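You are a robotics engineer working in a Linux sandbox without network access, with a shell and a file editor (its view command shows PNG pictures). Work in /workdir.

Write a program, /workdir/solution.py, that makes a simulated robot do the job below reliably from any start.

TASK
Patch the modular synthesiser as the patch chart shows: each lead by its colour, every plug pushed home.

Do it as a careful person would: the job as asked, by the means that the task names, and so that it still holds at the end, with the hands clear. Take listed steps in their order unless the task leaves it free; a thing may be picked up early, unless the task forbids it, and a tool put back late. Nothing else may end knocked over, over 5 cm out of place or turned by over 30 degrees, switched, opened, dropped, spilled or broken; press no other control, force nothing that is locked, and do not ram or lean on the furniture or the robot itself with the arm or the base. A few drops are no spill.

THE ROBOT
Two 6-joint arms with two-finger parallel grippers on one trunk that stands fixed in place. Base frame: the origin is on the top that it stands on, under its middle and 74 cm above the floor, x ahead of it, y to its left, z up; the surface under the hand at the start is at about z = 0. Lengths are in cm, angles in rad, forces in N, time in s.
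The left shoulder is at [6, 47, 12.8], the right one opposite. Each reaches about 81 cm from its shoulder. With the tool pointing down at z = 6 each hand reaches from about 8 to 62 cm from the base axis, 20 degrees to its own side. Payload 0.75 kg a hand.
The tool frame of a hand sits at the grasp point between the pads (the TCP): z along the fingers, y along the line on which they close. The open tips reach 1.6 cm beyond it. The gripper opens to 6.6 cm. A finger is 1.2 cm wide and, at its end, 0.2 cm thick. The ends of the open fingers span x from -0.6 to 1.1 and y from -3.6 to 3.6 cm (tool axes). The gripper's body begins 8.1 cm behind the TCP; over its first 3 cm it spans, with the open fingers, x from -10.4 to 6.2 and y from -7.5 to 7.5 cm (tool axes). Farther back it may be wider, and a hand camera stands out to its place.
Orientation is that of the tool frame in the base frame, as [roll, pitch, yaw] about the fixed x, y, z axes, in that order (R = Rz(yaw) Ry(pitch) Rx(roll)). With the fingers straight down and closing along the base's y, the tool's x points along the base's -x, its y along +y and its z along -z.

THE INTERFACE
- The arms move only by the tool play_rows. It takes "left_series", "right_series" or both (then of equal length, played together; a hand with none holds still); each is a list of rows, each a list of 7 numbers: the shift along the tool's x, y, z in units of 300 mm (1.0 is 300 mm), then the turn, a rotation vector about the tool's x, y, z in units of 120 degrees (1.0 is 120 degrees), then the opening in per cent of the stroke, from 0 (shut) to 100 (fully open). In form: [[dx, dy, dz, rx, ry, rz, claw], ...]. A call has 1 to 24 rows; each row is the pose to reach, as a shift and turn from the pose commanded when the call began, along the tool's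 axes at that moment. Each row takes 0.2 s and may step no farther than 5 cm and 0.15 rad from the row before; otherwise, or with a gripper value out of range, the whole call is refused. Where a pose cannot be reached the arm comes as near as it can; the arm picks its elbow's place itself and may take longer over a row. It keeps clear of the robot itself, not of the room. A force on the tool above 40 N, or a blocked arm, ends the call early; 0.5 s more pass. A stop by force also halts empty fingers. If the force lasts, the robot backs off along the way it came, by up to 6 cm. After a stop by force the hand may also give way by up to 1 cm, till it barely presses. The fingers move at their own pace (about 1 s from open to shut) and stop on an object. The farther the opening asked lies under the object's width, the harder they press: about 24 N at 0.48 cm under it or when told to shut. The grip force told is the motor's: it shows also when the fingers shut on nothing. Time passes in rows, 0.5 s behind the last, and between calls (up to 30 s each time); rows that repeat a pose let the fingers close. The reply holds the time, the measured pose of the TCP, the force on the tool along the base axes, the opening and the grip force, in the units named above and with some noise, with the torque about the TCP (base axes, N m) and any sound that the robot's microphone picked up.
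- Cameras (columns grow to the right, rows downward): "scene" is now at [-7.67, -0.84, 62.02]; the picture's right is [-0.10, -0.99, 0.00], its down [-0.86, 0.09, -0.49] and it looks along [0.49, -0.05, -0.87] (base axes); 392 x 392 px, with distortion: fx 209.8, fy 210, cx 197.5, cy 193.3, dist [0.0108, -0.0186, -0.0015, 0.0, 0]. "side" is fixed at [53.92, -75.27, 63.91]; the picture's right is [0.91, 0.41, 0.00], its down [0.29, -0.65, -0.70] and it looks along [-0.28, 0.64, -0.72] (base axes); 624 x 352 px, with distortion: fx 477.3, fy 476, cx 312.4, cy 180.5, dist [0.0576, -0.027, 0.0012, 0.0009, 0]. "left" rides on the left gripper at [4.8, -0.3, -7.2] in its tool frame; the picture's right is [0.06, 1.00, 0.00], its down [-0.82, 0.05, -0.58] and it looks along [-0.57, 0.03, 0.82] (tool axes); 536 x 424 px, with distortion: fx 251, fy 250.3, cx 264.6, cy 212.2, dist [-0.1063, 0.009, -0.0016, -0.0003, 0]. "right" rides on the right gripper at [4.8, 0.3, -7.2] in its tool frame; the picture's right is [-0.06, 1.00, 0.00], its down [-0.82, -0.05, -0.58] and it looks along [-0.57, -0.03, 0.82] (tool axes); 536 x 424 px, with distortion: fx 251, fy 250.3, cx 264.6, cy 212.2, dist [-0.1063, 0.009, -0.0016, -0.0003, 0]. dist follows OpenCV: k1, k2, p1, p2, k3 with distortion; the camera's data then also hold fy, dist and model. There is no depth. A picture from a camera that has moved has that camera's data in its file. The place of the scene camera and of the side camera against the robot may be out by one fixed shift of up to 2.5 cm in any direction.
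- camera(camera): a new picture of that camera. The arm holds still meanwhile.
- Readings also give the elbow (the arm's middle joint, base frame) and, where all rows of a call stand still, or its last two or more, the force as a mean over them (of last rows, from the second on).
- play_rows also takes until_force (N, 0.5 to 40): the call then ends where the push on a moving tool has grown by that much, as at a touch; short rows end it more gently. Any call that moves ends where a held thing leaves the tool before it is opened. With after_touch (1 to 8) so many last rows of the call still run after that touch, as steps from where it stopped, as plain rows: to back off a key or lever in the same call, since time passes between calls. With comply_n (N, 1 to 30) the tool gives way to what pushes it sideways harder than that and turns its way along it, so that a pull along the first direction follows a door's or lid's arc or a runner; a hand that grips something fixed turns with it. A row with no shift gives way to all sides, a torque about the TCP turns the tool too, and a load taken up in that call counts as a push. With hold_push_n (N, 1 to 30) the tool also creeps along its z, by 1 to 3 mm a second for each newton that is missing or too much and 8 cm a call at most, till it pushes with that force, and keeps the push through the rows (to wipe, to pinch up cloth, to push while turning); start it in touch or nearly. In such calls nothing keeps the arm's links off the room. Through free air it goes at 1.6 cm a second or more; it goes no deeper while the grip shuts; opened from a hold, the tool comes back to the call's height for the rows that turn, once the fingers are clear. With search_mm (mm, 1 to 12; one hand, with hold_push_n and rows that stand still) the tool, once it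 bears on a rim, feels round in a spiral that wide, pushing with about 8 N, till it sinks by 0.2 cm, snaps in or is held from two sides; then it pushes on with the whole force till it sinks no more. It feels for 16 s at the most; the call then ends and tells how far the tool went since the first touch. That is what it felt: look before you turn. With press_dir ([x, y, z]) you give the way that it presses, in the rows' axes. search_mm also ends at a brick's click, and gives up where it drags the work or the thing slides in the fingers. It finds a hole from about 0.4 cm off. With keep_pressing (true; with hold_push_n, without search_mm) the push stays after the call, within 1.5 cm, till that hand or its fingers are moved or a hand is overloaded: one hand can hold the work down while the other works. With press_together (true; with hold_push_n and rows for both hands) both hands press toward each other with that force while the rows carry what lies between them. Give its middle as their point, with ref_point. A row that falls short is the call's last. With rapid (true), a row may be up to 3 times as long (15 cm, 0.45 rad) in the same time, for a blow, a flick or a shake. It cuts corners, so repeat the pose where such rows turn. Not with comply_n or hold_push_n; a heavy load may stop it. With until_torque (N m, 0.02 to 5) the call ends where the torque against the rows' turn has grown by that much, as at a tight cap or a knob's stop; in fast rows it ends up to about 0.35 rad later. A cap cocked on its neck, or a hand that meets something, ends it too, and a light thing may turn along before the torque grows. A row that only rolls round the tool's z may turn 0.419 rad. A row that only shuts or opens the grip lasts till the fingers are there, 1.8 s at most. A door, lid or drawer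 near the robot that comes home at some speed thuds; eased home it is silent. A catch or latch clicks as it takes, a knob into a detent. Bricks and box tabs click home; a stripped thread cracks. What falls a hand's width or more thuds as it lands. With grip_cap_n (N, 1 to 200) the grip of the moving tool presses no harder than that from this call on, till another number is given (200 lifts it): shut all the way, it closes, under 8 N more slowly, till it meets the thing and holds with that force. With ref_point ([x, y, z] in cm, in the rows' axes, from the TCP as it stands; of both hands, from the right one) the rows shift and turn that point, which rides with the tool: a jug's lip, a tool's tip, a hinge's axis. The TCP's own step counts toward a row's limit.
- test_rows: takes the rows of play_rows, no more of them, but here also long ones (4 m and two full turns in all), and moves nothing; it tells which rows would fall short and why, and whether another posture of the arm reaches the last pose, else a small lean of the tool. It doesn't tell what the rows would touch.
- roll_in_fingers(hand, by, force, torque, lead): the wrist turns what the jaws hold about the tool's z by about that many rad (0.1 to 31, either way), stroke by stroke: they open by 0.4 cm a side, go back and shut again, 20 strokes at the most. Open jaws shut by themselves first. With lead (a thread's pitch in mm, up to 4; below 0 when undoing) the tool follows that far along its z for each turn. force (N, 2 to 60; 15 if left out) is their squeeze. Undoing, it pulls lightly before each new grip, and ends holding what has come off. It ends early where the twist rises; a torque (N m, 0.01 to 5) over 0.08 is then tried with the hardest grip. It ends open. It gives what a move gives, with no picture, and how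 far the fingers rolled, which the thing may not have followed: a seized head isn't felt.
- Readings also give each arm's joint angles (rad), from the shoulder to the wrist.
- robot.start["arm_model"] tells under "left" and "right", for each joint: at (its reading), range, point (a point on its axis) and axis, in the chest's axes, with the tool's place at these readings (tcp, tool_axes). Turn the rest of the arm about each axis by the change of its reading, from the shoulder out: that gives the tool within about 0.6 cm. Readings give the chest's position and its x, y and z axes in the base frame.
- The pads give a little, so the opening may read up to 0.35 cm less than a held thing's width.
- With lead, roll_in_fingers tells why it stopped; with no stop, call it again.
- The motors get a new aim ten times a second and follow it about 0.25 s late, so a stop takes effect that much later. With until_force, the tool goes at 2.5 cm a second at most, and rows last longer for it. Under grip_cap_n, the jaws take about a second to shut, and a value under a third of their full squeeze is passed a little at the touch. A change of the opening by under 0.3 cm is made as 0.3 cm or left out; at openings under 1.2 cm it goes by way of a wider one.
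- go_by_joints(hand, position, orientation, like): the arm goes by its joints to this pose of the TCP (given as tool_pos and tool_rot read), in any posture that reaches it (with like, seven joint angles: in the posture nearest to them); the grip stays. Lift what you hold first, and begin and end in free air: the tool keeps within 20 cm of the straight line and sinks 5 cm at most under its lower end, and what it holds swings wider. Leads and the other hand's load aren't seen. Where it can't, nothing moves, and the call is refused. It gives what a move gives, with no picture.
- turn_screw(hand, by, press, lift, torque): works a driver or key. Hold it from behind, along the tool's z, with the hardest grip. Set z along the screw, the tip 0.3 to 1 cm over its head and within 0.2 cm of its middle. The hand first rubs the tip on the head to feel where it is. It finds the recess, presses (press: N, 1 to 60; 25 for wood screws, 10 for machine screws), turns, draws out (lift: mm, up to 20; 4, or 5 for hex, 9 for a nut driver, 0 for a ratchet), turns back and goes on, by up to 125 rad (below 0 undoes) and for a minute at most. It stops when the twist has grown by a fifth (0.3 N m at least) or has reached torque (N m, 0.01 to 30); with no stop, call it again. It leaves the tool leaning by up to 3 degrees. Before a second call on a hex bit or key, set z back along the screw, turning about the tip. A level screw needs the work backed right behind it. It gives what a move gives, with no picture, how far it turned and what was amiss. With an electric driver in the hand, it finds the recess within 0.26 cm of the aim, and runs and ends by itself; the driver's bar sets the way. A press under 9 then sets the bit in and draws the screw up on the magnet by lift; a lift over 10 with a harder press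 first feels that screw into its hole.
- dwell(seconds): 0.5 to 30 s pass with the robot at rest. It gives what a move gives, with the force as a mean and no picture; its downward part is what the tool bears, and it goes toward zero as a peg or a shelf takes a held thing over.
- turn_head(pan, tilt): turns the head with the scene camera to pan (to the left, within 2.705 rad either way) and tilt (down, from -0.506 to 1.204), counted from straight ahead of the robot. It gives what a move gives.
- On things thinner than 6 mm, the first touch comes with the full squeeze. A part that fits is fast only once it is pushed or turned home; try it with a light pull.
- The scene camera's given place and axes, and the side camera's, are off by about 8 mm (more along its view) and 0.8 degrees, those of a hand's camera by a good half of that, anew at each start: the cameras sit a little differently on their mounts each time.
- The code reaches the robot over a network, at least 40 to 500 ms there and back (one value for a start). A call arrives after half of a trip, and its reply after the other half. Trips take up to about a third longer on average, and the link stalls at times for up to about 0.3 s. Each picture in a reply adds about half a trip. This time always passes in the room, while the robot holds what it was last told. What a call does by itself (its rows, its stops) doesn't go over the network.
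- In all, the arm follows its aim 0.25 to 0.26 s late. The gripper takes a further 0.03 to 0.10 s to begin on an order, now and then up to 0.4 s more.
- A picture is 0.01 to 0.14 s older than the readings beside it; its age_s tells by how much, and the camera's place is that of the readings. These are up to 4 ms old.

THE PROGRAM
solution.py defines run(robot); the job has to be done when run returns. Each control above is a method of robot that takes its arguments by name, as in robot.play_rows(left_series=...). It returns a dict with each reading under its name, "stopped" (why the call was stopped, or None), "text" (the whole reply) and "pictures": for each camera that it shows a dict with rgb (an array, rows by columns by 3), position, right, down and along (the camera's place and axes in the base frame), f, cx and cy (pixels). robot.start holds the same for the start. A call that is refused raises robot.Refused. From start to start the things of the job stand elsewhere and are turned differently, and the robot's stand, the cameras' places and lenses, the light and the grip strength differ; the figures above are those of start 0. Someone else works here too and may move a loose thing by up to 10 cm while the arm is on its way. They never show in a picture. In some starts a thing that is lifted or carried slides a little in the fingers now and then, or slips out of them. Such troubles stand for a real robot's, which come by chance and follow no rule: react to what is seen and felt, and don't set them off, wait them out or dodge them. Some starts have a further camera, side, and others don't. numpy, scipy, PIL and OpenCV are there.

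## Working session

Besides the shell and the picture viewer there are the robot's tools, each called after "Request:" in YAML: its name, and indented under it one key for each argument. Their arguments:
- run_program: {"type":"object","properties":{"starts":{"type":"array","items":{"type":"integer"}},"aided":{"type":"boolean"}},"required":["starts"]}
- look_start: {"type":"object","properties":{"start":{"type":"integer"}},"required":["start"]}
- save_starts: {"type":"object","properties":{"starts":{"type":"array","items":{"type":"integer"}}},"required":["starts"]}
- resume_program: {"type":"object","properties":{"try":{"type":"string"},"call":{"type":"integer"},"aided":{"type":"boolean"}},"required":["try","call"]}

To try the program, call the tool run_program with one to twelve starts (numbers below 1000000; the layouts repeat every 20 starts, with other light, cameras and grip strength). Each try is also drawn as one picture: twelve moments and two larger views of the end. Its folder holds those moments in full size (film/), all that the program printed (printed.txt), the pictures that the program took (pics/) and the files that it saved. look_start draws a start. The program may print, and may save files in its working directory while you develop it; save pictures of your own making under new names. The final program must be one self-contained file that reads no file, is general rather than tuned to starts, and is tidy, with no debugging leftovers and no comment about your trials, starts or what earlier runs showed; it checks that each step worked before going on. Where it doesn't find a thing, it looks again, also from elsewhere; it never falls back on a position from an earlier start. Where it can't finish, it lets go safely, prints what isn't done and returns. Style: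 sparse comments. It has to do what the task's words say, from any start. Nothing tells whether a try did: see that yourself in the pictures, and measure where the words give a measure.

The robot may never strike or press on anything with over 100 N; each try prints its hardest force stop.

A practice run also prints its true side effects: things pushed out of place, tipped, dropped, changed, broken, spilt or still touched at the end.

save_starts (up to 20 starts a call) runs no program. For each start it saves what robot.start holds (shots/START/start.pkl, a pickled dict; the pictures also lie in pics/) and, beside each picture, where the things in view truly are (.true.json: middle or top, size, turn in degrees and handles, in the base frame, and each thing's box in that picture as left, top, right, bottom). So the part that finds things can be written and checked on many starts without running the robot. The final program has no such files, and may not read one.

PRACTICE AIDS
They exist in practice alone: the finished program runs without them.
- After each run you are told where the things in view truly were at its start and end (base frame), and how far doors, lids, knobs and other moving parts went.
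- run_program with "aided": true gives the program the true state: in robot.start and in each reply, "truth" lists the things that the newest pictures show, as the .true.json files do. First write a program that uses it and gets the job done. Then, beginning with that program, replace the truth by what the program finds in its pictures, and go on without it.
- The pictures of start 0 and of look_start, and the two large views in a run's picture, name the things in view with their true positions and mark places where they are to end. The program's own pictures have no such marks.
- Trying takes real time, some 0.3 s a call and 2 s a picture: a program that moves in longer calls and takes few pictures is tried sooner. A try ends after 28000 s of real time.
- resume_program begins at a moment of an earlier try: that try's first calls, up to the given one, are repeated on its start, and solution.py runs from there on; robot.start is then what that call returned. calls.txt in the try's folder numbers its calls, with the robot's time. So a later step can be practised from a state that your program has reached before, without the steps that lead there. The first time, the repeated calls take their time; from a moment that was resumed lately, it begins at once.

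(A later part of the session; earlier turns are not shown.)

```bash
cd /workdir && cat s3_arm.py s4_room.py
```

```text
# ---------------------------------------------------------------- arms

STROKE = 6.6
DEADBAND = np.array([3, 10, 10, 4, 4, 4]) * 1e-3
STIFFNESS = np.array([150, 270, 450, 60, 60, 30]) * 100.0


class Chain:
    """Kinematics of one arm, with the wrist bent down and the upper arm never leaning far back, toward a wall."""

    def __init__(self, start, side):
        model = start['arm_model'][side]
        chest = Pose(start['chest position'], np.transpose(start['chest axes']))
        self.used = [i for i, (low, high) in enumerate(model['range']) if high > low]
        self.zero = np.array(model['at'])[self.used]
        self.points = chest @ np.array(model['point'])[self.used]
        self.axes = unit(np.array(model['axis'])[self.used] @ chest.R.T)
        self.tool = chest @ Pose(model['tcp'], Rotation.from_matrix(np.transpose(model['tool_axes'])).as_matrix())
        self.low, self.high = np.array(model['range'])[self.used].T + [[0.07], [-0.07]]
        self.low[[1, 2, 4]] = -0.2, 0.25, 0.2

    def forward(self, q):
        frame, points, axes = Pose(np.zeros(3), np.eye(3)), [], []
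        for point, axis, Q in zip(self.points, self.axes, turn(self.axes * (q - self.zero)[:, None])):
            points.append(frame @ point)
            axes.append(frame.R @ axis)
            frame = frame @ Pose(point - Q @ point, Q)
        tool = frame @ self.tool
        return tool, np.r_[np.cross(axes, tool.p - points).T, np.transpose(axes)]

    def pose(self, q):
        return self.forward(q)[0]

    def solve(self, goal, near):
        for q in (near, self.zero):
            for _ in range(40):
                tool, J = self.forward(q)
                miss = np.r_[goal.p - tool.p, 20 * turn_of(goal.R @ tool.R.T)]
                if np.linalg.norm(miss) < 1e-3:
                    return q
                J[3:] *= 20
                step = np.linalg.solve(J.T @ J + 0.05 * np.eye(6), J.T @ miss)
                q = np.clip(q + step * min(1, 0.4 / np.abs(step).max()), self.low, self.high)
        return None

    def steer(self, q, place):
        """The angles with the first three changed to bring the tool near the place, and to its height above all."""
        weights = np.array([1, 1, 5])
        for _ in range(6):
            tool, J = self.forward(q)
            J, miss = J[:3, :3] * weights[:, None], (place - tool.p) * weights
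            step = np.linalg.solve(J.T @ J + np.eye(3), J.T @ miss)
            kept = np.clip(q[:3] + step, self.low[:3], self.high[:3]) - q[:3]
            free = J * (np.abs(kept - step) < 1e-9)
            step = kept + np.linalg.solve(free.T @ free + np.eye(3), free.T @ (miss - J @ kept))
            q = np.clip(q + np.r_[step, 0, 0, 0], self.low, self.high)
        return q


class Arm:
    def __init__(self, start, side):
        self.side, self.sign = side, 1 if side == 'left' else -1
        self.chain = Chain(start, side)
        self.read(start)
        self.aim, self.sag, self.opening = self.q, np.zeros(6), STROKE
        self.mount = self.tool.inv() @ Picture(start['pictures'][side]).pose
        self.eye, self.eye_quality = self.mount, 0.0
        self.plug = self.panel = self.panel_from = None
        self.upright = False

    @property
    def holds(self):
        return self.opening == 0 and self.width > 0.1

    def read(self, reply):
        self.tool = Pose(reply[self.side + '_tool_pos'], Rotation.from_euler('xyz', reply[self.side + '_tool_rot']).as_matrix())
        rough = np.array(reply[self.side + '_joint angles'])[self.chain.used]
        exact = self.chain.solve(self.tool, rough)
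        self.q = exact if exact is not None and np.abs(exact - rough).max() < 0.05 else rough
        self.width, self.force = reply[self.side + '_width'], np.array(reply[self.side + '_force'])

    def reaches(self, goal):
        return self.chain.solve(goal, self.q) is not None

    def first_reached(self, goals):
        return next(filter(self.reaches, goals), goals[0])

    def joints(self, goal, near=None):
        q = self.chain.solve(goal, self.q if near is None else near)
        if q is None:
            raise Setback(f'the {self.side} hand cannot reach {goal.p.round(1)}')
        return q

    def shifting(self, shift):
        """The change of the joints that shifts the tool by this much."""
        return np.linalg.solve(self.chain.forward(self.q)[1], np.r_[shift, 0, 0, 0])

    def pressing(self, force):
        """The change of the joints' aims that presses the tool straight down with this force."""
        return -force * self.chain.forward(self.q)[1][2] / STIFFNESS

    def rise(self):
        """A way up on which every joint turns through its play."""
        rise = self.shifting(1.5 * UP)
        return np.where(rise < -1e-4, -1, 1) * np.maximum(np.abs(rise), 4 * DEADBAND)

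    def path(self, *goals):
        """Joint angles that take the tool through the goals, as nearly along straight lines as they can."""
        path, here = [self.q], self.tool
        for goal in goals:
            q = self.joints(goal, path[-1])
            count = int(max(here.gap(goal)[0] / 3, np.abs(q - path[-1]).max() / 0.15)) + 2
            between = zip(np.linspace(path[-1], q, count)[1:-1], np.linspace(here.p, goal.p, count)[1:-1])
            path, here = path + [self.chain.steer(*point) for point in between] + [q], goal

    def aims(self, path):
        """The path with the lead that the joints need against their weight and friction."""
        way = path[-1] - path[-2]
        lead = np.where(np.abs(way) > 5e-4, self.sag + DEADBAND * np.sign(way), self.aim - self.q)
        return path + np.linspace(self.aim - self.q, lead, len(path))

    def progress(self, path, speed):
        """How many rows it takes to each point of the path."""
        poses = [self.chain.pose(q) for q in path]
        gaps = np.array([a.gap(b) for a, b in zip(poses, poses[1:])])
        return np.r_[0, np.cumsum((gaps / [speed, 0.135]).max(1) + 1e-6)]

    def spaced(self, path, speed, shares):
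        rows = self.progress(path, speed)
        return np.transpose([np.interp(shares * rows[-1], rows, column) for column in path.T])


class Rig:
    def __init__(self, robot):
        self.robot, self.snaps = robot, 0
        self.left, self.right = self.arms = Arm(robot.start, 'left'), Arm(robot.start, 'right')

    def other(self, arm):
        return self.right if arm is self.left else self.left

    def read(self, reply):
        for arm in self.arms:
            arm.read(reply)
        self.listen(reply)

    def listen(self, reply):
        self.snaps += any(line.startswith('heard') and 'snap' in line for line in reply.get('text', '').splitlines())

    def play(self, aims, **options):
        """Sends rows of joint aims, as many for each arm."""
        for first in range(0, len(next(iter(aims.values()))), 24):
            series = {}
            for arm, rows in aims.items():
                back = arm.chain.pose(arm.aim).inv()
                steps = [back @ arm.chain.pose(q) for q in rows[first:first + 24]]
                series[arm.side + '_series'] = [
                    np.r_[s.p / 30, turn_of(s.R) / np.radians(120), 100 * arm.opening / STROKE].tolist() for s in steps]
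            try:
                reply = self.robot.play_rows(**series, **options)
            except self.robot.Refused as refusal:
                raise Setback(f'a move was refused: {refusal}')
            self.read(reply)
            cut_short = reply['stopped'] or 'out of reach' in reply['text']
            for arm, rows in aims.items():
                arm.aim = arm.q if cut_short else rows[:first + 24][-1]
            trace_play(self, aims, reply)  #dev
            if reply['stopped'] and 'until_force' in options:
                return
            if cut_short:
                raise Setback(f"a move was cut short: {reply['stopped'] or 'out of reach'}")

    def follow(self, paths, speed=4.5, free=True, **options):
        """Eases the arms along their paths together, at no more than speed cm a row."""
        aims = {arm: arm.aims(path) for arm, path in paths.items()}
        t = np.linspace(0, 1, int(1.5 * max(arm.progress(rows, speed)[-1] for arm, rows in aims.items())) + 3)[1:]
        t = np.r_[t * t * (3 - 2 * t), 1]
        self.play({arm: arm.spaced(rows, speed, t) for arm, rows in aims.items()}, **options)
        for arm, path in paths.items() if free else ():
            arm.sag = np.clip(arm.sag + 0.6 * (path[-1] - arm.q), -0.04, 0.04)

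    def follow_apart(self, paths, speed):
        """Moves the hands together, or one after the other where they would come too near."""
        if len(paths) == 1 or all(arm.holds for arm in paths):
            return self.follow(paths, speed)
        a, b = paths
        A, B = ([arm.chain.pose(q) for q in arm.spaced(paths[arm], speed, np.linspace(0, 1, 12))] for arm in paths)
        orders = [([paths], zip(A, B)),
                  ([{a: paths[a]}, {b: paths[b]}], zip(A + A[-1:] * 12, B[:1] * 12 + B)),
                  ([{b: paths[b]}, {a: paths[a]}], zip(A[:1] * 12 + A, B + B[-1:] * 12))]
        for stage in max(orders, key=lambda order: min(3, *(hands_apart(*pair) for pair in order[1])))[0]:
            self.follow(stage, speed)

    def go(self, arm, *goals, **options):
        self.follow({arm: arm.path(*goals)}, **options)

    def move(self, goals, speed=3.5):
        self.follow_apart({arm: arm.path(goal) for arm, goal in goals.items()}, speed)

    def nudge(self, arm, change):
        self.play({arm: arm.aim + np.outer([0.5, 1], change)})

    def relax(self, arm):
        self.nudge(arm, arm.q + arm.sag - arm.aim)

    def stir(self, arm, radius):
        """Circles the aim sideways, as one wiggles a plug that sticks."""
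        circle = radius * toward(np.arange(0, 421, 60)) * np.c_[[0.6, 1, 1, 1, 1, 1, 1, 0]]
        self.play({arm: [arm.aim + arm.shifting(shift) for shift in circle]})

    def lower_onto(self, arm, goal):
        """Comes down with every joint turning one way only, so that friction lets each be corrected."""
        q, rise = arm.joints(goal), arm.rise()
        aims = q + arm.sag - DEADBAND * np.sign(rise) + np.outer([1.1, 0.9, 0.7, 0.5], rise)
        self.play({arm: np.r_[np.linspace(arm.aim, aims[0], int(np.abs(aims[0] - arm.aim).max() / 0.04) + 3)[1:], aims]})
        for k in (0.25, 0):
            self.nudge(arm, q + k * rise - arm.q)
        note('lowered', arm.tool.p - goal.p)  #dev

    def grip(self, arm, opening):
        arm.opening = opening
        self.play({arm: [arm.aim] * 3})

    def wait(self, seconds):
        self.read(self.robot.dwell(seconds=seconds))

    def look(self, arm):
        reply = self.robot.camera(camera=arm.side)
        self.listen(reply)
        pic = Picture(reply['pictures'][arm.side])
        pic.tool = pic.pose @ arm.mount.inv()
        pic.pose = pic.tool @ arm.eye
        trace_look(self, arm, pic)  #dev
        return pic

    def survey(self):
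        return Picture(self.robot.camera(camera='scene')['pictures']['scene'])


# ---------------------------------------------------------------- where things stand

HAND_BOXES = np.array([[[-0.3, -1.7, -1.5], [1.1, 1.7, 1.6]], [[-0.7, -2.7, -5], [1.4, 2.7, -1.5]],
                       [[-3, -4.5, -6.2], [3, 4.5, -5]], [[-3, -7.5, -9], [3, 7.5, -6.2]],
                       [[3, -2.1, -10], [6.2, 2.1, -7.5]], [[-10.4, -2.2, -12], [-3, 2.2, -9.3]],
                       [[-3.5, -3.5, -20], [3.5, 3.5, -9]]])
HAND = np.concatenate([np.stack(np.meshgrid(*np.linspace(low, high, 3).T), -1).reshape(-1, 3) for low, high in HAND_BOXES])
MAST = np.array([[min(-0.18 * (z - 12), 0), 0, z] for z in range(4, 50, 4)])


def box_distance(points, low, high):
    outside = np.maximum(low - points, points - high)
    return (np.linalg.norm(np.maximum(outside, 0), axis=-1) + np.minimum(outside.max(-1), 0)).min()


def hand_distance(tool, points):
    return box_distance((tool.inv() @ points)[:, None], HAND_BOXES[:, 0], HAND_BOXES[:, 1])


def hands_apart(a, b):
    return min(hand_distance(a, b @ HAND), hand_distance(b, a @ HAND))


def level(pose):
    return Pose(np.r_[pose.p[:2], PANEL_HEIGHT], yawed(heading_of(pose.R[:, 0])))


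class Room:
    """The synthesiser and the chart in the base frame; the plugs that stand in jacks, and those of them that are home."""

    def __init__(self):
        self.synth = self.chart = None
        self.scene_shift = np.zeros(3)
        self.plugs, self.home = {}, set()

    def ahead(self):
        return heading_of(self.synth.R[:, 1])

    def locate_synth(self, pic, swing=0.015):
        rough = PANEL.search(pic, np.arange(10, 60), np.arange(-25, 26), PANEL_HEIGHT, np.arange(-150, -29, 4))
        eye, met, share = PANEL.fit(pic, rough.inv() @ pic.pose, 1.2, swing, np.linalg.norm(rough.p - pic.pose.p))
        note('synth', met, share, (pic.pose @ eye.inv()).p)  #dev
        if met < 80 or share < 0.5:
            return None
        self.synth = level(pic.pose @ eye.inv())
        return pic.pose @ eye.inv()

    def locate_chart(self, scene):
        rough = CHART.search(scene, np.arange(33, 70, 1.5), np.arange(-33, 33, 1.5), 0, np.arange(-130, -49, 5), SHEET_TILT)
        eye, met, share = CHART.fit(scene, rough.inv() @ scene.pose, 1.5, 0.05, 75)
        note('chart', met, share, (scene.pose @ eye.inv()).p)  #dev
        if met > 200 and share > 0.5:
            self.chart = scene.pose @ eye.inv()

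    def align_scene(self, seen, pics):
        """Takes the scene camera's fixed shift from where the hand cameras see the synthesiser."""
        places = []
        for pic in pics:
            eye, met, share = PANEL.fit(pic, self.synth.inv() @ pic.pose, 1.6, 0.045, 25)
            if met > 150 and share > 0.5:
                places.append(pic.pose.p - self.synth.R @ eye.p)
        if places:
            self.synth = level(Pose(np.mean(places, 0), self.synth.R))
            self.scene_shift = self.scene_shift + self.synth.p - seen.p
        note('aligned', places, self.scene_shift)  #dev
        return bool(places)

    def floor_at(self, point):
        """The height of the synthesiser's panel or of the table, whichever lies under the point."""
        return PANEL_HEIGHT * (np.abs(self.synth.inv() @ point)[:2] < [16.5, 7.2]).all()

    def resting_point(self, pic, px):
        on_panel = pic.on_level(px, pic.pose, PANEL_HEIGHT + RADIUS)
        return on_panel if self.floor_at(on_panel) else pic.on_level(px, pic.pose, RADIUS)

    def standing(self, heights, without=None):
        """Points at these heights over the seated plugs."""
        points = [jack_point(jack) + z * UP for jack in self.plugs if jack != without for z in heights]
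        return self.synth @ np.reshape(points or [0, 0, -99], (-1, 3))

    def cables(self):
        """Points along the seated plugs and the arches between them."""
        tops = [(3 * jack_point(a) + jack_point(b)) / 4 + 11 * UP for a in self.plugs for b in self.plugs
                if a != b and self.plugs[a] == self.plugs[b]]
        return np.r_[self.standing((3, 6, 9)), self.synth @ np.reshape(tops, (-1, 3))]

    def gaps(self, tool):
        """The hand's distances from the synthesiser, its knobs, the chart, the mast and the sides of the work space."""
        points = tool @ HAND
        low = points[points[:, 2] < 11]
        return np.array([box_distance(self.synth.inv() @ points, [-16.5, -7.2, -9], [16.5, 7.2, -0.6]),
                         box_distance(self.synth.inv() @ points, [-13.7, 2.3, -9], [13.7, 4.3, 1.4]),
                         box_distance(self.chart.inv() @ points, [-21, -9, -15], [21, 29.7, 0]),
                         min(hand_distance(tool, MAST[:2]) - 4.5, hand_distance(tool, MAST[2:]) - 2),
                         min(55 - np.abs(points[:, 1]).max(), 46 - np.abs(low[:, 1]).max(initial=0))])

    def crowding(self, tool):
        gaps = np.r_[self.gaps(tool), hand_distance(tool, self.cables())]
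        return (np.maximum(3 - gaps, 0) ** 2) @ [1, 1, 1, 1, 0.3, 0.5]
```

```bash
cd /workdir && cat s1_vision.py; cat n.sh show.py crop.py ins.py dev2.py
```

```text
# ---------------------------------------------------------------- pictures

HUES = {'red': -3, 'yellow': -81, 'blue': 125, 'green': -144, 'purple': 59}


def sample(img, px, outside=np.nan):
    flat = np.clip(px, -99, 9999).reshape(-1, 2).astype('f4')
    n = len(flat)
    flat = np.r_[flat, np.zeros((-n % 1024, 2), 'f4')].reshape(-1, 1024, 2)
    out = cv2.remap(img, flat, None, cv2.INTER_LINEAR, borderMode=cv2.BORDER_CONSTANT, borderValue=(outside,) * 4)
    return out.reshape((-1,) + img.shape[2:])[:n].reshape(px.shape[:-1] + img.shape[2:])


class Picture:
    def __init__(self, data):
        self.data = data
        axes = np.c_[data['right'], data['down'], data['along']]
        self.pose = Pose(data['position'], Rotation.from_matrix(axes).as_matrix())
        self.rgb = cv2.GaussianBlur(data['rgb'].astype('f4'), (0, 0), 0.7)
        self.log = np.log(self.rgb * np.float32([0.94, 1, 1.14]) + 12)
        self.chroma = cv2.GaussianBlur(self.log[..., [0, 2]] - self.log[..., [1]], (0, 0), 0.6)
        self.vivid = np.linalg.norm(self.chroma, axis=2)
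        self.grey = np.log(self.rgb.mean(2) + 25)
        self.plain = self.grey.copy()
        self.plain[cv2.dilate((self.vivid > 0.45).astype('u1'), np.ones((5, 5))) > 0] = np.nan
        self.masks = {}

    def pixels(self, X):
        """Pixels of points that are given in the camera's own frame."""
        d = self.data
        z = np.maximum(X[..., 2], 1e-3)
        x, y = X[..., 0] / z, X[..., 1] / z
        r2 = np.minimum(x * x + y * y, 3.0)
        k1, k2, p1, p2, k3 = d['dist']
        f = 1 + r2 * (k1 + r2 * (k2 + r2 * k3))
        return np.stack([(x * f + 2 * p1 * x * y + p2 * (r2 + 2 * x * x)) * d['f'] + d['cx'],
                         (y * f + p1 * (r2 + 2 * y * y) + 2 * p2 * x * y) * d['fy'] + d['cy']], -1)

    def project(self, X, eye):
        return self.pixels((X - eye.p) @ eye.R)

    def ray(self, px, eye):
        d = self.data
        K = np.array([[d['f'], 0, d['cx']], [0, d['fy'], d['cy']], [0, 0, 1]])
        return eye.R @ unit(np.r_[cv2.undistortPoints(np.reshape(px, (1, 1, 2)).astype(float), K, np.array(d['dist'], float))[0, 0], 1])

    def on_level(self, px, eye, height):
        ray = self.ray(px, eye)
        return eye.p + ray * (height - eye.p[2]) / min(ray[2], -0.05)

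    def mask(self, colour):
        """How much each pixel looks like the colour, 0 to 1."""
        if colour not in self.masks:
            hue = np.degrees(np.arctan2(self.chroma[..., 1], self.chroma[..., 0]))
            off = np.abs((hue - HUES[colour] + 180) % 360 - 180)
            need = 0.2 + 0.2 * np.clip(self.rgb.max(2) / 90, 0, 1) * (0.7 if colour == 'blue' else 1)
            self.masks[colour] = (np.clip((self.vivid - need) / 0.2 + 0.5, 0, 1) * np.clip((27 - off) / 10, 0, 1)).astype('f4')
        return self.masks[colour]


def strongest(rise, steps):
    """Place and height of the peak in each row, with a slight liking for the middle."""
    i = np.clip(np.argmax(rise * (1 - 0.4 * (steps / steps[-1]) ** 2), 1), 1, len(steps) - 2)
    a, b, c = (rise[np.arange(len(i)), i + d] for d in (-1, 0, 1))
    return steps[i] + 0.5 * np.clip(0.5 * (c - a) / np.maximum(2 * b - a - c, 1e-6), -1, 1), b


def robust_step(J, off, weight, x, sigma, reach):
    d = np.zeros(len(x))
    for scale in (reach / 2, reach / 3, reach / 4, reach / 4):
        w = weight / (1 + ((off - J @ d) / scale) ** 2) ** 2
        d = np.linalg.solve(J.T @ (J * w[:, None]) + np.diag(sigma ** -2.0), J.T @ (w * off) - x / sigma ** 2)
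    return d


def narrow_down(score, sigma, rounds, count):
    """Cross-entropy search around zero; score(xs, k) rates the samples of round k."""
    rng = np.random.default_rng(0)
    x, cov = np.zeros(len(sigma)), np.diag(sigma ** 2)
    for k in range(rounds):
        xs = rng.multivariate_normal(x, cov, count * (1 if k else 3))
        best = xs[np.argsort(0.5 * ((xs / sigma) ** 2).sum(1) - score(xs, k))[:35]]
        x, cov = best[:12].mean(0), np.cov(best.T) * 1.3
    return x


# ---------------------------------------------------------------- rigid things, by their edges

class Outline:
    """Edge points, their normals toward the lighter side, their tangents and their room to both sides."""

    def __init__(self, rows):
        self.P, self.N, self.T, self.room = (np.array(c, float) for c in zip(*rows))

    @staticmethod
    def line(a, b, normal, room, step):
        a, b = np.array(a, float), np.array(b, float)
        n = max(2, int(np.linalg.norm(b - a) / step))
        return [(a + (b - a) * k, normal, unit(b - a), room) for k in (np.arange(n) + 0.5) / n]

    @staticmethod
    def circle(u, v, r, sign, room, n):
        return [(np.array([u, v, 0]) + r * d, -sign * d, np.cross(UP, d), room) for d in toward(np.arange(n) * 360 / n)]

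    def contrast(self, pic, seen, width, every=2):
        use = np.nonzero(self.room >= 0.3)[0][::every]
        step = self.N[use] * np.minimum(self.room[use], width)[:, None]
        d = sample(pic.plain, seen(self.P[use] + step)) - sample(pic.plain, seen(self.P[use] - step))
        return np.nansum(np.clip(d, -0.5, 0.5), -1)

    def search(self, pic, xs, ys, z, headings, tilt=np.eye(3)):
        """The best of a grid of standing places."""
        places = np.stack(np.meshgrid(xs, ys, z), -1).reshape(-1, 1, 3)
        turns = yawed(headings) @ tilt
        scores = [self.contrast(pic, lambda P: pic.project(P @ R.T + places, pic.pose), 1.2, 4) for R in turns]
        i, j = np.unravel_index(np.argmax(scores), np.shape(scores))
        return Pose(places[j, 0], turns[i])

    def fit(self, pic, eye, shift, swing, depth=10):
        """The camera's pose in the thing's frame, the count of edge points met, and their share."""
        pivot = eye @ [0, 0, depth]
        sigma = np.array([shift] * 3 + [swing] * 3)

        def pose(x):
            Q = turn(x[..., 3:])
            return pivot + x[..., :3] + Q @ (eye.p - pivot), Q @ eye.R

        def seen(x, P):
            p, R = pose(x)
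            return pic.pixels((P - p[..., None, :]) @ R)

        x = narrow_down(lambda xs, k: self.contrast(pic, lambda P: seen(xs, P), 1.2 * 0.6 ** k), sigma, 5, 600)
        for reach in (7, 5, 3, 2, 2, 1.5):
            px = seen(x, self.P)
            n = unit(seen(x, self.P + 0.02 * self.T) - px)[:, ::-1] * [1, -1]
            room = ((seen(x, self.P + self.N * self.room[:, None]) - px) * n).sum(1)
            n *= np.sign(room)[:, None]
            s = np.arange(-reach - 1, reach + 1.1, 0.5)
            profile = sample(pic.plain, px[:, None] + s[None, :, None] * n[:, None])
            rise = profile[:, 4:] - profile[:, :-4]
            shown = np.isfinite(rise).all(1) & (np.abs(room) > 1.2)
            off, height = strongest(np.nan_to_num(rise), s[2:-2])
            weight = shown * np.clip(height / 0.25, 0, 1) ** 2 * (height > 0.04)
            J = np.stack([((seen(x + e, self.P) - px) * n).sum(1) for e in np.eye(6) * 1e-4], 1) * 1e4
            d = robust_step(J, off, weight, x, sigma, reach)
            x = x + d
        met = int(((weight > 0.1) & (np.abs(off - J @ d) < 0.8)).sum())
        return Pose(*pose(x)), met, met / max(shown.sum(), 1)


MODULES, PITCH, JACK_ROWS, PANEL_HEIGHT = 6, 5.08, (0.1, -4.1), 5.0


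def jack_point(jack):
    return np.array([(jack[0] - 2.5) * PITCH, JACK_ROWS[jack[1]], 0.0])


def panel_outline():
    rows = []
    for i in range(MODULES):
        u, sign = (i - 2.5) * PITCH, (1 if i % 2 else -1)
        if i < MODULES - 1:
            rows += Outline.line([u + PITCH / 2, -6.3, 0], [u + PITCH / 2, 6.3, 0], [sign, 0, 0], 1.2, 0.4)
        for v in (-6.4, 6.4) if sign < 0 else ():
            rows += Outline.line([u - 1.9, v, 0], [u + 1.9, v, 0], [0, -np.sign(v), 0], 0.8, 0.25)
        for v in JACK_ROWS:
            rows += Outline.circle(u, v, 0.7, sign, 0.35, 20) + Outline.circle(u, v, 0.23, -1, 0.15, 8)
        rows += [(P + [0, 0, 0.15 * (sign > 0)], *rest) for P, *rest in Outline.circle(u, 3.2, 0.9, sign, 0.45, 24)[12:]]
        for du in (-2.1, 2.1):
            rows += Outline.circle(u + du, 6.03, 0.21, sign, 0.12, 6) + Outline.circle(u + du, -6.03, 0.21, sign, 0.12, 6)
    return Outline(rows)


SHEET = np.array([[-21, 0, 0], [21, 0, 0], [21, 29.7, 0], [-21, 29.7, 0]])
SHEET_TILT = turn([np.radians(59), 0, 0])


def on_chart(point):
    """Where the chart draws a point of the panel."""
    return 1.266 * np.array(point) + [0, 18.47, 0]


def chart_outline():
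    rows = []
    for a, b in zip(SHEET, np.roll(SHEET, -1, 0)):
        rows += Outline.line(a, b, np.cross(UP, unit(b - a)), 1.0, 0.8)
    for i in range(MODULES):
        u = (i - 2.5) * PITCH
        rows += Outline.circle(*on_chart([u, 3.2, 0])[:2], 1.1, 1 if i % 2 else -1, 0.6, 12)
        for side in (-1, 1) if i % 2 else ():
            edge = u + side * PITCH / 2
            rows += Outline.line(on_chart([edge, -6.2, 0]), on_chart([edge, 6.2, 0]), [side, 0, 0], 1.2, 0.5)
            rows += Outline.line(on_chart([u - 2, side * 6.35, 0]), on_chart([u + 2, side * 6.35, 0]), [0, side, 0], 0.6, 0.4)
    return Outline(rows)


def finger_outline(width):
    rows = []
    for side in (-1, 1):
        front, back, up_back, ridge, up_ridge = (FINGER + [0, width / 2, 0]) * [1, side, 1]
        rows += Outline.line(front, back, [0, -side, 0.5], 0.6, 0.05)
        rows += Outline.line(back, up_back, [-1, -side, 0], 0.6, 0.12)
        rows += Outline.line(ridge, up_ridge, [1, 0, 1], 0.6, 0.1)
    return Outline(rows)


FINGER = np.array([[1.0, 0, 1.6], [-0.07, 0, 1.6], [-0.59, 0, -1.4], [1.04, 0.09, 1.25], [1.24, 1.37, -0.46]])
PANEL, CHART = panel_outline(), chart_outline()


def read_chart(pic, eye):
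    """The leads in the legend's order, each with its two jacks; None unless all five are plain to see."""
    dot = np.r_[np.zeros((1, 3)), 0.4 * toward(np.arange(0, 360, 45))]

    def colour_at(point):
        shares = {colour: sample(pic.mask(colour), pic.project(point + dot, eye), 0).mean() for colour in HUES}
        best = max(shares, key=shares.get)
        return best if shares[best] > 0.5 else None

    marks = {(i, row): colour_at(on_chart(jack_point((i, row)))) for i in range(MODULES) for row in (0, 1)}
    legend = [colour_at(np.array([-17.3, 8.8 - 1.84 * k, 0])) for k in range(len(HUES))]
    order = legend if set(legend) == set(HUES) else HUES
    patch = {colour: [jack for jack in marks if marks[jack] == colour] for colour in order}
    return patch if all(len(jacks) == 2 for jacks in patch.values()) else None


def lead_places(pic, colour, chart):
    """Places on the table where the picture shows thin things of the colour, the likeliest first."""
    mask = pic.mask(colour).copy()
    cv2.fillConvexPoly(mask, pic.project(chart @ SHEET, pic.pose).round().astype('i4'), 0)
    grid = np.stack(np.meshgrid(np.arange(-8, 72, 1 / 3), np.arange(-56, 56, 1 / 3), 0.5), -1)[:, :, 0]
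    top = sample(mask, pic.project(grid, pic.pose), 0)
    bulky = cv2.morphologyEx((top > 0.3).astype('u1'), cv2.MORPH_OPEN, np.ones((8, 8)))
    top[cv2.dilate(bulky, np.ones((13, 13))) > 0] *= 0.02
    heat = cv2.GaussianBlur(top, (0, 0), 5) * np.where(np.abs(grid[..., 1]) < 45, 1, 0.05)
    places = []
    while heat.max() > 0.008 and len(places) < 3:
        places.append(grid[np.unravel_index(heat.argmax(), heat.shape)])
        heat[np.linalg.norm(grid - places[-1], axis=2) < 9] = 0
    return places

#!/bin/bash
# n.sh [run] [grep pattern] : condensed notes
d=$(ls -td runs/*|head -1); [ "$1" != last ] && d=$(ls -td runs/$1*|head -1)
grep -v '^  ' $d/notes.txt | grep -E "${2:-.}" | sed 's/np.float64//g; s/  */ /g; s/\[ /[/g' | cut -c1-${W:-200}
exec(open('dev2.py').read())
r=sys.argv[1]; cols=int(sys.argv[2]); sc=float(sys.argv[3]); F=picfiles(r); ks=[]
for a in sys.argv[4:]:
    a=[int(x) for x in a.split('-')]; ks+=range(a[0],min(a[-1],len(F)-1)+1)
marks={}
if os.path.exists(rundir(r)+'/log.pkl'):
    for e in runlog(r):
        if 'marks' in e: marks.setdefault(e['pic'],[]).append(e['marks'])
ims=[]
for k in ks:
    i=cv2.imread(F[k]); i=cv2.resize((255*(i/255.)**0.75).astype('uint8'),None,fx=sc,fy=sc,interpolation=cv2.INTER_CUBIC if sc>1 else cv2.INTER_AREA)
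    for px,c in marks.get(k,[]): dots(i,px,sc,c,.6)
    if os.environ.get('TOP'): i=i[:int(int(os.environ['TOP'])*sc)].copy()
    cv2.putText(i,f"p{k} {F[k].split('_')[-1][:-4]}",(4,16),0,0.55,(0,255,255),1); ims.append(i)
cv2.imwrite('v/a.png',mont(ims,cols))
exec(open('dev2.py').read())
# crop.py run cols scale halfw halfh nomarks ks...   (centred on the plug marks)
r=sys.argv[1]; cols=int(sys.argv[2]); sc=float(sys.argv[3]); hw,hh=int(sys.argv[4]),int(sys.argv[5]); F=picfiles(r); ks=[]
for a in sys.argv[7:]:
    a=[int(x) for x in a.split('-')]; ks+=range(a[0],min(a[-1],len(F)-1)+1)
marks={}
for e in runlog(r):
    if 'marks' in e: marks.setdefault(e['pic'],[]).append(e['marks'])
ims=[]
for k in ks:
    i=cv2.imread(F[k]); i=cv2.resize((255*(i/255.)**0.6).astype('uint8'),None,fx=sc,fy=sc,interpolation=cv2.INTER_CUBIC)
    pl=[px for px,c in marks.get(k,[]) if c==(255,255,0)]
    c=(pl[-1].mean(0)+pl[-1][-1])/2 if pl else np.array([265,110])
    if sys.argv[6]=='1':
        for px,col in marks.get(k,[]): dots(i,px,sc,col,.6)
    x0=int(np.clip(c[0]-hw,0,536-2*hw)*sc); y0=int(np.clip(c[1]-hh,0,424-2*hh)*sc)
    i=i[y0:y0+int(2*hh*sc),x0:x0+int(2*hw*sc)][::-1,::-1].copy()
    cv2.putText(i,f"p{k}",(4,16),0,0.55,(0,255,255),1); ims.append(i)
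cv2.imwrite('v/a.png',mont(ims,cols))
import re,glob,sys,numpy as np
np.set_printoptions(precision=2,suppress=True)
num=lambda s:np.array([float(x) for x in re.findall(r'-?\d+\.?\d*',s)])
for d in sorted(sum([glob.glob(f'runs/{r}*') for r in sys.argv[1:]],[])):
    cur=None;rows=[];side='';jack='';hov=None;nh=0
    def flush():
        global rows,nh
        if not rows: return
        first=next((r for r in rows if r[1][2]<0.06),rows[-1])
        rim=sum(r[0]=='stir' and p[1][2]>-0.4 for p,r in zip(rows,rows[1:])); deep=sum(r[0]=='stir' for r in rows)-rim
        print(d[5:],jack,side[0],'hov',nh,hov[:3] if hov is not None else None,'ang',round(hov[4]) if hov is not None else '','touch',first[1][:2],'rim',rim,'deep',deep,'maxF',max(r[2][2] for r in rows),'w',rows[0][3],rows[-1][3],'end',rows[-1][1][2],res); rows=[];nh=0
    res=''
    for l in open(d+'/notes.txt'):
        b=l.split('] ',1)[-1].replace('np.float64','')
        if b.startswith(('push','stir')):
            v=num(b); rows.append((b[:4],v[:3],v[3:6],v[6]))
        elif 'heard: snap' in b: res='SNAP'
        elif b.startswith(('panel','proud','CHECK')):
            if rows: flush(); res=''
            if b.startswith('CHECKPOINT over'): jack=b[16:22]; side=''; hov=None
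            elif b.startswith('panel') and not side: side=b.split()[1]
        elif b.startswith('HOVER'): hov=num(b); nh+=1
import json,pickle,glob,time,sys,os
from mont import mont
for _f in sorted(glob.glob('s[0-9]_*.py')): exec(compile(open(_f).read(),_f,'exec'))
np.set_printoptions(precision=3,suppress=True,linewidth=200)
def load(path):
    j=json.load(open(path.replace('.png','.json')))
    j={k:(np.array(v,float) if isinstance(v,list) else v) for k,v in j.items()}
    j['rgb']=cv2.imread(path)[:,:,::-1].copy()
    return Picture(j)
def start(s): return pickle.load(open(f'shots/{s}/start.pkl','rb'))
def truth(s):
    th={}
    for f in sorted(glob.glob(f'shots/{s}/pics/*.true.json')):
        for t in json.load(open(f))['things']: th[(t['name'],tuple(t['centre']))]=t
    return list(th.values())
def toolpose(o,n): return Pose(o[n+'_tool_pos'],Rotation.from_euler('xyz',o[n+'_tool_rot']).as_matrix())
def canvas(pic,sc=1.5,gamma=.75):
    im=cv2.resize(pic.data['rgb'][:,:,::-1],None,fx=sc,fy=sc,interpolation=cv2.INTER_CUBIC); return (255*(im/255.)**gamma).astype('uint8')
def dots(im,px,sc,c=(0,255,0),r=1):
    for x in np.reshape(px,(-1,2)): cv2.circle(im,tuple(int(v) for v in np.clip(((x+.5)*sc-.5)*8,-9e4,9e4).round()),int(r*8),c,-1,cv2.LINE_AA,3)
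def rundir(r): return sorted(glob.glob('runs/*'),key=os.path.getmtime)[-1] if r=='last' else sorted(glob.glob(f'runs/{r}*'))[0]
def picfiles(r): return [None]+[f for f in sorted(glob.glob(rundir(r)+'/pics/*.png'),key=lambda f:int(f.split('/')[-1].split('_')[0])) if '/000_' not in f]
def runlog(r): return pickle.load(open(rundir(r)+'/log.pkl','rb'))
def runpic(r,k):
    pic=load(picfiles(r)[k])
    for e in runlog(r):
        if e.get('pic')==k and 'look' in e: pic.pose,pic.tool,pic.truth=Pose(*e['eye']),Pose(*e['tool']),e['truth']
    return pic
```

```bash
cd /workdir && W=190 ./n.sh 024_start41 'SETBACK|CHECKPOINT|pinch|taken|axes|leaning|TEXT|synth|aligned' | head -90; ls runs/024_start41*; cat runs/024_start41*/printed.txt | tail -30
```

```text
[4 p3] synth 227 0.87 [32.97 -3.44 5.31]
[4 p3] aligned [array([31.73, -2.75, 5.52]), array([32.33, -4.1 , 5.44])] [-0.94 0.01 -0.31]
[5 p4] synth 221 0.85 [31.95 -3.4 5.11]
[9 p6] pinch left 1 -10
[14 p8] TEXT ["stopped in row 5 (left hand): the force on the tool changed by as much as was asked; the commanded pose now lies on the row's line, as far along as the tool got"]
[15 p8] pinched 0.85 [0.9 -1. 0. ] [-0.19 -0.32 0.76]
[16 p8] CHECKPOINT red t 27.2
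[21 p10] axes 57.67 58.06 [0.69 0.41 0.59]
[26 p12] taken 0.82 [1.92 0. 2.16] 49.91
[26 p12] CHECKPOINT red t 45.0
[30 p12] TEXT ['heard: thud']
[30 p12] CHECKPOINT red t 55.3
[34 p14] axes -41.28 55.3 [0.7 -0.41 0.58]
[41 p17] taken 0.81 [1.46 0. 2.09] 49.83
[41 p17] CHECKPOINT red t 68.7
[45 p17] CHECKPOINT over (0, 0) t 78.4
[65 p23] TEXT ['heard: snap']
[69 p24] CHECKPOINT red t 103.5
[71 p24] CHECKPOINT over (1, 0) t 110.0
[92 p28] TEXT ['heard: snap']
[96 p29] CHECKPOINT red t 140.1
[99 p30] pinch right 1 -10
[104 p32] TEXT ["stopped in row 5 (right hand): the force on the tool changed by as much as was asked; the commanded pose now lies on the row's line, as far along as the tool got"]
[105 p32] pinched 0.82 [0.5 2.1 0.5] [-0.07 0.11 0.43]
[106 p32] CHECKPOINT yellow t 160.7
[113 p35] SETBACK no plug hangs where it can be taken
[113 p35] CHECKPOINT yellow t 172.2
[119 p38] axes -41.28 55.3 [0.74 -0.21 0.64]
[124 p40] taken 0.84 [1.82 0. 2.1 ] 49.37
[124 p40] CHECKPOINT yellow t 186.7
[128 p40] CHECKPOINT yellow t 197.0
[132 p42] axes 125.56 50.35 [0.79 0.27 0.54]
[137 p44] taken 0.0 [2.03 0. 2.22] 55.81
[138 p44] SETBACK the hanging plug was missed
[138 p44] CHECKPOINT yellow t 212.9
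[142 p46] SETBACK no plug hangs where it can be taken
[149 p47] synth 217 0.88 [30.58 -2.3 5.17]
[149 p47] CHECKPOINT yellow t 239.5
[151 p48] synth 220 0.9 [30.57 -2.29 5.18]
[153 p49] pinch left 1 0
[159 p51] pinched 0.82 [-0.1 -2.3 3.9] [0.13 0.09 -0.11]
[160 p51] CHECKPOINT yellow t 258.9
[165 p53] axes 106.18 55.24 [0.78 0.25 0.58]
[172 p56] taken 0.82 [1.63 0. 2.35] 52.87
[172 p56] CHECKPOINT yellow t 279.1
[176 p56] CHECKPOINT yellow t 289.4
[180 p58] SETBACK no plug hangs where it can be taken
[180 p58] CHECKPOINT yellow t 294.3
[186 p61] axes -42.02 47.98 [0.8 0.36 0.47]
[191 p63] taken 0.84 [2.02 0. 2.27] 60.07
[191 p63] CHECKPOINT yellow t 308.0
[195 p63] CHECKPOINT over (2, 0) t 318.3
[224 p71] TEXT ['heard: snap']
[228 p72] CHECKPOINT yellow t 355.2
[230 p72] CHECKPOINT over (0, 1) t 362.4
[253 p78] TEXT ['heard: snap']
[257 p79] CHECKPOINT yellow t 393.3
[259 p80] pinch right 1 10
[265 p82] pinched 0.84 [-1. 1.4 5.8] [-0.01 0.18 0.08]
[266 p82] CHECKPOINT blue t 409.4
[271 p84] axes -38.19 49.82 [0.77 -0.41 0.49]
[276 p86] taken 0.81 [1.96 0. 1.95] 57.34
[276 p86] CHECKPOINT blue t 426.9
[280 p86] CHECKPOINT blue t 436.8
[284 p88] axes 43.98 60.84 [0.71 0.34 0.62]
[289 p90] taken 0.82 [1.73 0. 2.08] 48.75
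[289 p90] CHECKPOINT blue t 448.2
[293 p90] CHECKPOINT over (3, 0) t 458.2
[295 p92] SETBACK the held plug is not made out
[295 p92] CHECKPOINT blue t 458.2
[299 p92] CHECKPOINT blue t 469.5
[303 p94] axes 60.22 63.63 [0.73 0.3 0.62]
[310 p97] taken 0.84 [1.36 0. 2.18] 49.02
[310 p97] CHECKPOINT blue t 482.9
[314 p97] CHECKPOINT over (3, 0) t 492.9
[331 p101] TEXT ['heard: snap']
[335 p102] CHECKPOINT blue t 516.4
[337 p102] CHECKPOINT over (1, 1) t 523.3
[353 p106] TEXT ['heard: snap']
[357 p107] CHECKPOINT blue t 544.4
[359 p108] pinch right 1 10
[365 p110] pinched 0.82 [-1.4 0.1 5.2] [-0.06 0.19 0.15]
[366 p110] CHECKPOINT green t 560.8
[372 p112] axes -101.81 49.82 [0.84 0.11 0.54]
[376 p114] leaning back
[379 p115] taken 0.85 [1.74 0. 1.61] 63.71
[379 p115] CHECKPOINT green t 582.8
[383 p115] CHECKPOINT green t 593.2
[387 p117] axes 38.19 49.82 [0.78 0.38 0.51]
[396 p121] taken 0.85 [1.01 0. 2.25] 56.2
calls.txt
film
film.png
log.pkl
notes.txt
pics
printed.txt
solution.py
state_106.pkl
state_113.pkl
state_124.pkl
state_128.pkl
state_138.pkl
state_149.pkl
state_16.pkl
state_160.pkl
state_172.pkl
state_176.pkl
state_180.pkl
state_191.pkl
state_195.pkl
state_228.pkl
state_230.pkl
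state_257.pkl
state_26.pkl
state_266.pkl
state_276.pkl
state_280.pkl
state_289.pkl
state_293.pkl
state_295.pkl
state_299.pkl
state_30.pkl
state_310.pkl
state_314.pkl
state_335.pkl
state_337.pkl
state_357.pkl
state_366.pkl
state_379.pkl
state_383.pkl
state_396.pkl
state_400.pkl
state_41.pkl
state_423.pkl
state_427.pkl
state_45.pkl
state_457.pkl
state_467.pkl
state_480.pkl
state_69.pkl
state_71.pkl
state_96.pkl
Setback: no plug hangs where it can be taken.
Setback: the hanging plug was missed.
Setback: no plug hangs where it can be taken.
Setback: no plug hangs where it can be taken.
Setback: the held plug is not made out.
Setback: the hanging plug was missed.
Setback: the hanging plug was missed.
RuntimeError: too many setbacks
```

```bash
cd /workdir && python3 show.py 024_start41 4 0.8 30-35 36-37 41-48
```

```text
(no output)
```

View /workdir/v/a.png

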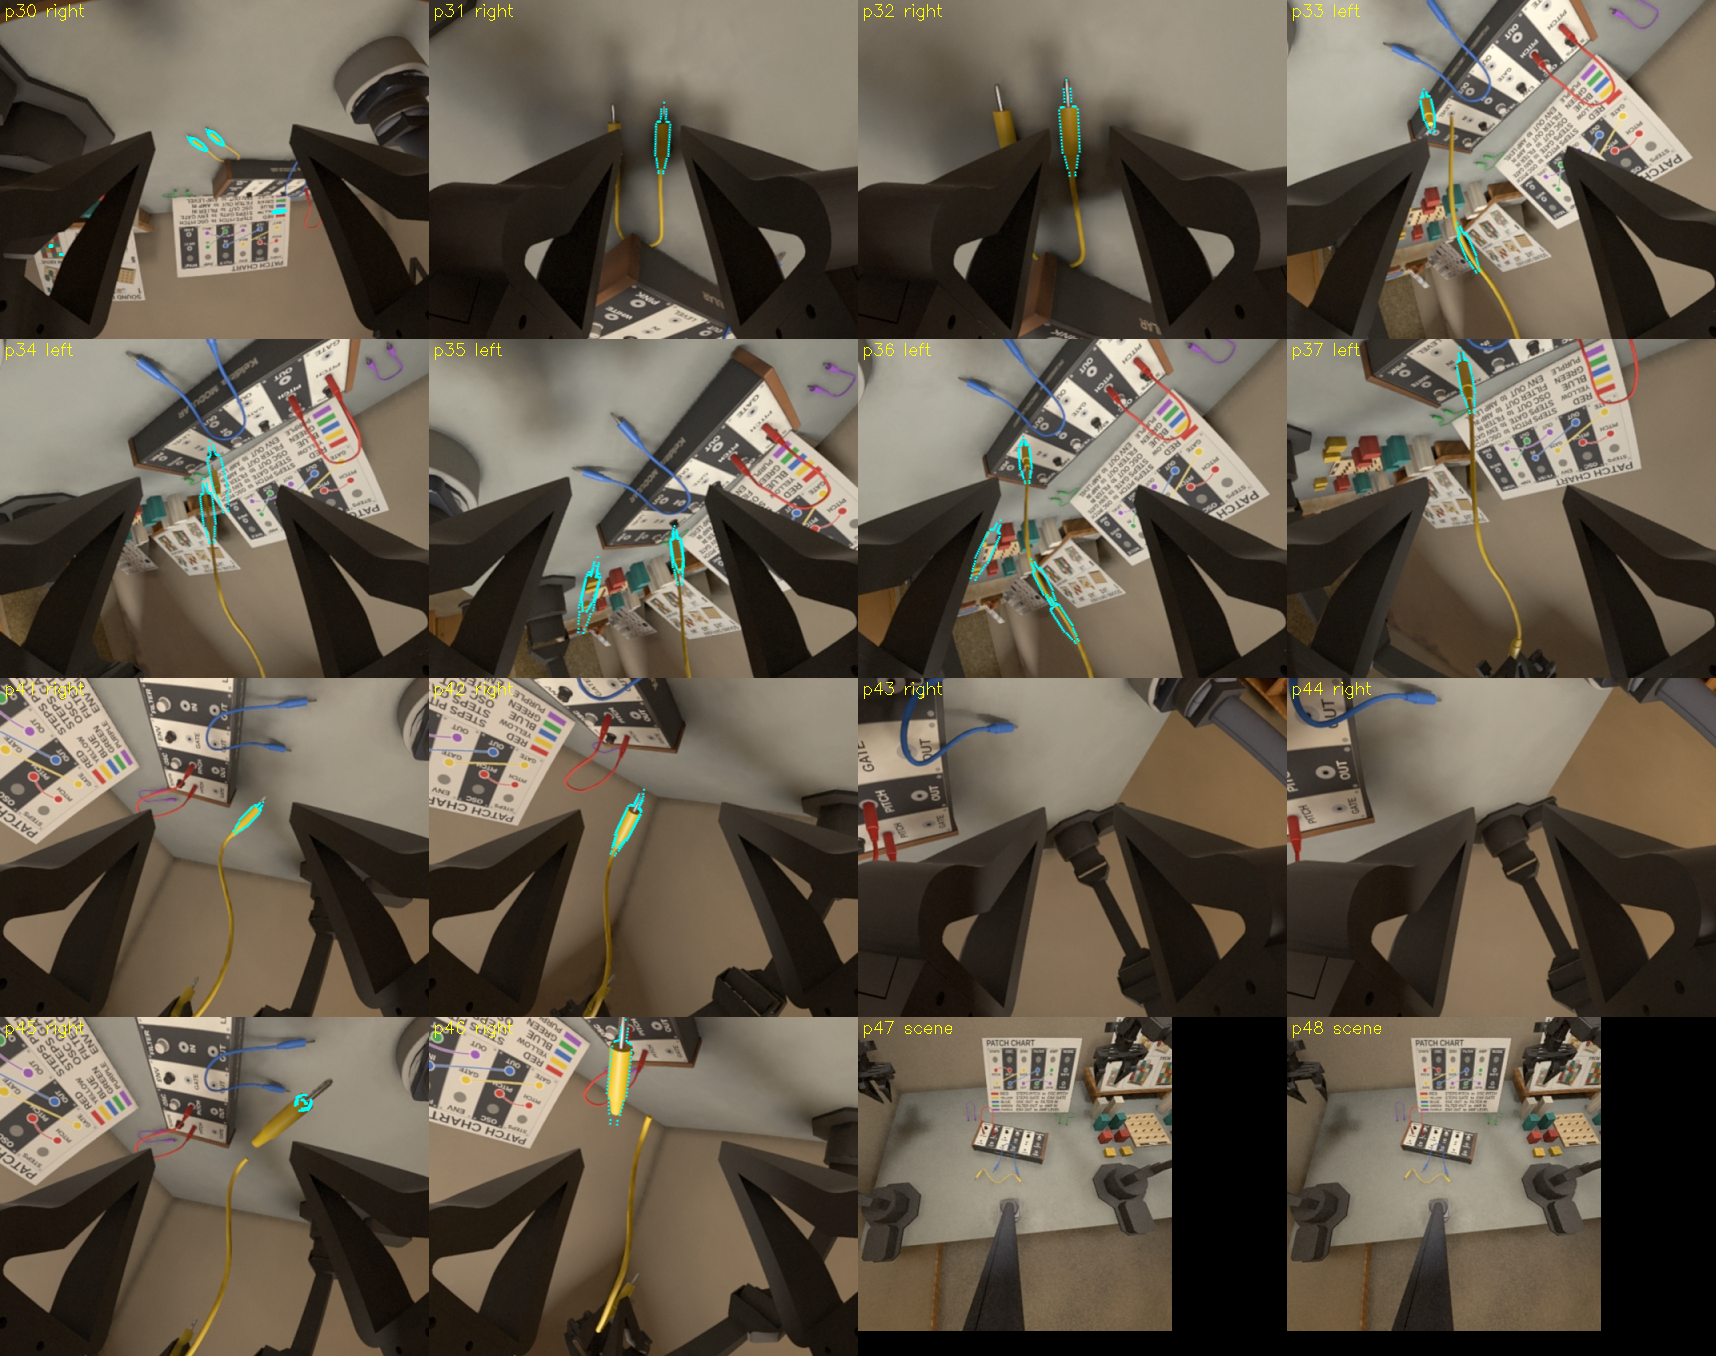

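```bash
cd /workdir && W=230 ./n.sh 024_start41 '^\[(10[6-9]|11[0-9]|12[0-9]|13[0-9]|14[0-9]) ' | grep -v CHECK | head -60; python3 show.py 024_start41 3 1.1 4 29 30 32 45 46
```

```text
[109 p33] hanging 0.36 [15.26 1.6 14.18] [-0.03 0.08 -1. ] 0.78 [([20.5, -5.1, 38.3], 149), ([20.0, 0.6, 12.9], 11)]
[109 p33] hanging 0.36 [18.01 -6.08 25.66] [-0.15 -0.04 -0.99] 0.42 [([20.5, -5.1, 38.3], 149), ([20.0, 0.6, 12.9], 11)]
[111 p34] hanging 0.24 [16.78 0.6 16.22] [0.09 0.17 -0.98] 0.14 [([20.5, -5.1, 38.3], 149), ([21.6, -4.6, 12.6], 20)]
[111 p34] hanging 0.24 [16.14 3.7 14.68] [0.02 0.13 -0.99] 0.2 [([20.5, -5.1, 38.3], 149), ([21.6, -4.6, 12.6], 20)]
[113 p35] hanging 0.36 [11.49 1.92 15.12] [0.4 0.04 -0.91] 0.28 [([20.5, -5.1, 38.3], 149), ([23.5, -3.3, 12.9], 23)]
[113 p35] hanging 0.36 [19.69 1.34 13.61] [0.25 0.19 -0.95] 0.56 [([20.5, -5.1, 38.3], 149), ([23.5, -3.3, 12.9], 23)]
[113 p35] hanging 0.36 [20.43 0.25 13.07] [-0.23 0.8 -0.56] 0.64 [([20.5, -5.1, 38.3], 149), ([23.5, -3.3, 12.9], 23)]
[113 p35] hanging 0.36 [11.57 0.81 14.78] [0.22 0.91 -0.36] 0.42 [([20.5, -5.1, 38.3], 149), ([23.5, -3.3, 12.9], 23)]
[113 p35] SETBACK no plug hangs where it can be taken
[115 p36] hanging 0.36 [18.13 -5.96 26.02] [-0.22 -0.05 -0.97] 0.48 [([20.5, -5.1, 38.3], 149), ([21.2, -2.4, 12.6], 15)]
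[115 p36] hanging 0.24 [19.23 -6.51 29.9 ] [-0.29 -0.08 -0.95] 0.46 [([20.5, -5.1, 38.3], 149), ([21.2, -2.4, 12.6], 15)]
[115 p36] hanging 0.24 [16.96 1.88 16.58] [0.11 0.06 -0.99] 0.4 [([20.5, -5.1, 38.3], 149), ([21.2, -2.4, 12.6], 15)]
[115 p36] hanging 0.24 [13.13 -0.98 23.29] [0.49 -0.08 -0.87] 0.2 [([20.5, -5.1, 38.3], 149), ([21.2, -2.4, 12.6], 15)]
[117 p37] hanging 0.36 [20.02 -0.01 12.04] [0.03 0.11 -0.99] 0.6 [([20.5, -5.1, 38.3], 149), ([21.3, -2.4, 12.6], 15)]
[119 p38] hanging 0.36 [20.49 -1.54 11.81] [0.06 0.13 -0.99] 0.78 [([20.5, -5.1, 38.3], 149), ([21.3, -2.4, 12.6], 15)]
[119 p38] hanging 0.36 [20.61 -1.69 11.7 ] [0.13 0.01 -0.99] 0.78 [([20.5, -5.1, 38.3], 149), ([21.3, -2.4, 12.6], 15)]
[119 p38] axes -41.28 55.3 [0.74 -0.21 0.64]
[119 p38] take 5.42 0.22 13.57
[121 p39] hanging 0.36 [21.46 -1.1 12.11] [0.14 0.01 -0.99] 0.86 [([20.5, -5.1, 38.3], 149), ([21.3, -2.4, 12.6], 15)]
[121 p39] hanging 0.36 [14.11 -2.73 10.76] [0.78 -0.2 -0.59] 0.14 [([20.5, -5.1, 38.3], 149), ([21.3, -2.4, 12.6], 15)]
[121 p39] take 2.86 0.0 11.89
[123 p40] hanging 0.36 [21.54 -1.11 12.41] [0.14 0.01 -0.99] 0.82 [([20.5, -5.1, 38.3], 149), ([21.3, -2.4, 12.6], 15)]
[123 p40] hanging 0.36 [16.15 -4.25 11.35] [0.68 -0.09 -0.73] 0.18 [([20.5, -5.1, 38.3], 149), ([21.3, -2.4, 12.6], 15)]
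[124 p40] taken 0.84 [1.82 0. 2.1 ] 49.37
[130 p41] hanging 0.36 [18.68 1.28 16.97] [-0.32 0.19 -0.93] 0.86 [([19.2, 1.0, 18.3], 39), ([20.8, 5.6, 35.7], 30)]
[132 p42] hanging 0.36 [20.67 0.49 17.17] [-0.3 -0.03 -0.95] 0.98 [([19.2, 1.0, 18.3], 39), ([20.8, 5.6, 35.7], 30)]
[132 p42] hanging 0.36 [20.33 0.25 17.21] [-0.63 -0.31 -0.71] 0.76 [([19.2, 1.0, 18.3], 39), ([20.8, 5.6, 35.7], 30)]
[132 p42] axes 125.56 50.35 [0.79 0.27 0.54]
[132 p42] take 6.88 1.26 8.48
[134 p43] take 2.8 0.0 6.76
[137 p44] taken 0.0 [2.03 0. 2.22] 55.81
[138 p44] SETBACK the hanging plug was missed
[140 p45] hanging 0.36 [13.35 -5.64 18.01] [-0. 0.54 -0.84] 0.3 [([17.0, -1.9, 18.4], 47), ([20.8, 5.5, 35.7], 30)]
[140 p45] hanging 0.24 [13.36 -5.81 18.31] [-0.03 0.53 -0.85] 0.32 [([17.0, -1.9, 18.4], 47), ([20.8, 5.5, 35.7], 30)]
[142 p46] hanging 0.36 [18.14 -4.83 17.96] [0.02 -0.21 -0.98] 0.62 [([17.1, -1.5, 18.6], 49), ([20.8, 5.5, 35.7], 30)]
[142 p46] SETBACK no plug hangs where it can be taken
[149 p47] synth 217 0.88 [30.58 -2.3 5.17]
[149 p47] chart 449 0.9 [50.32 -13.77 0.13]
```

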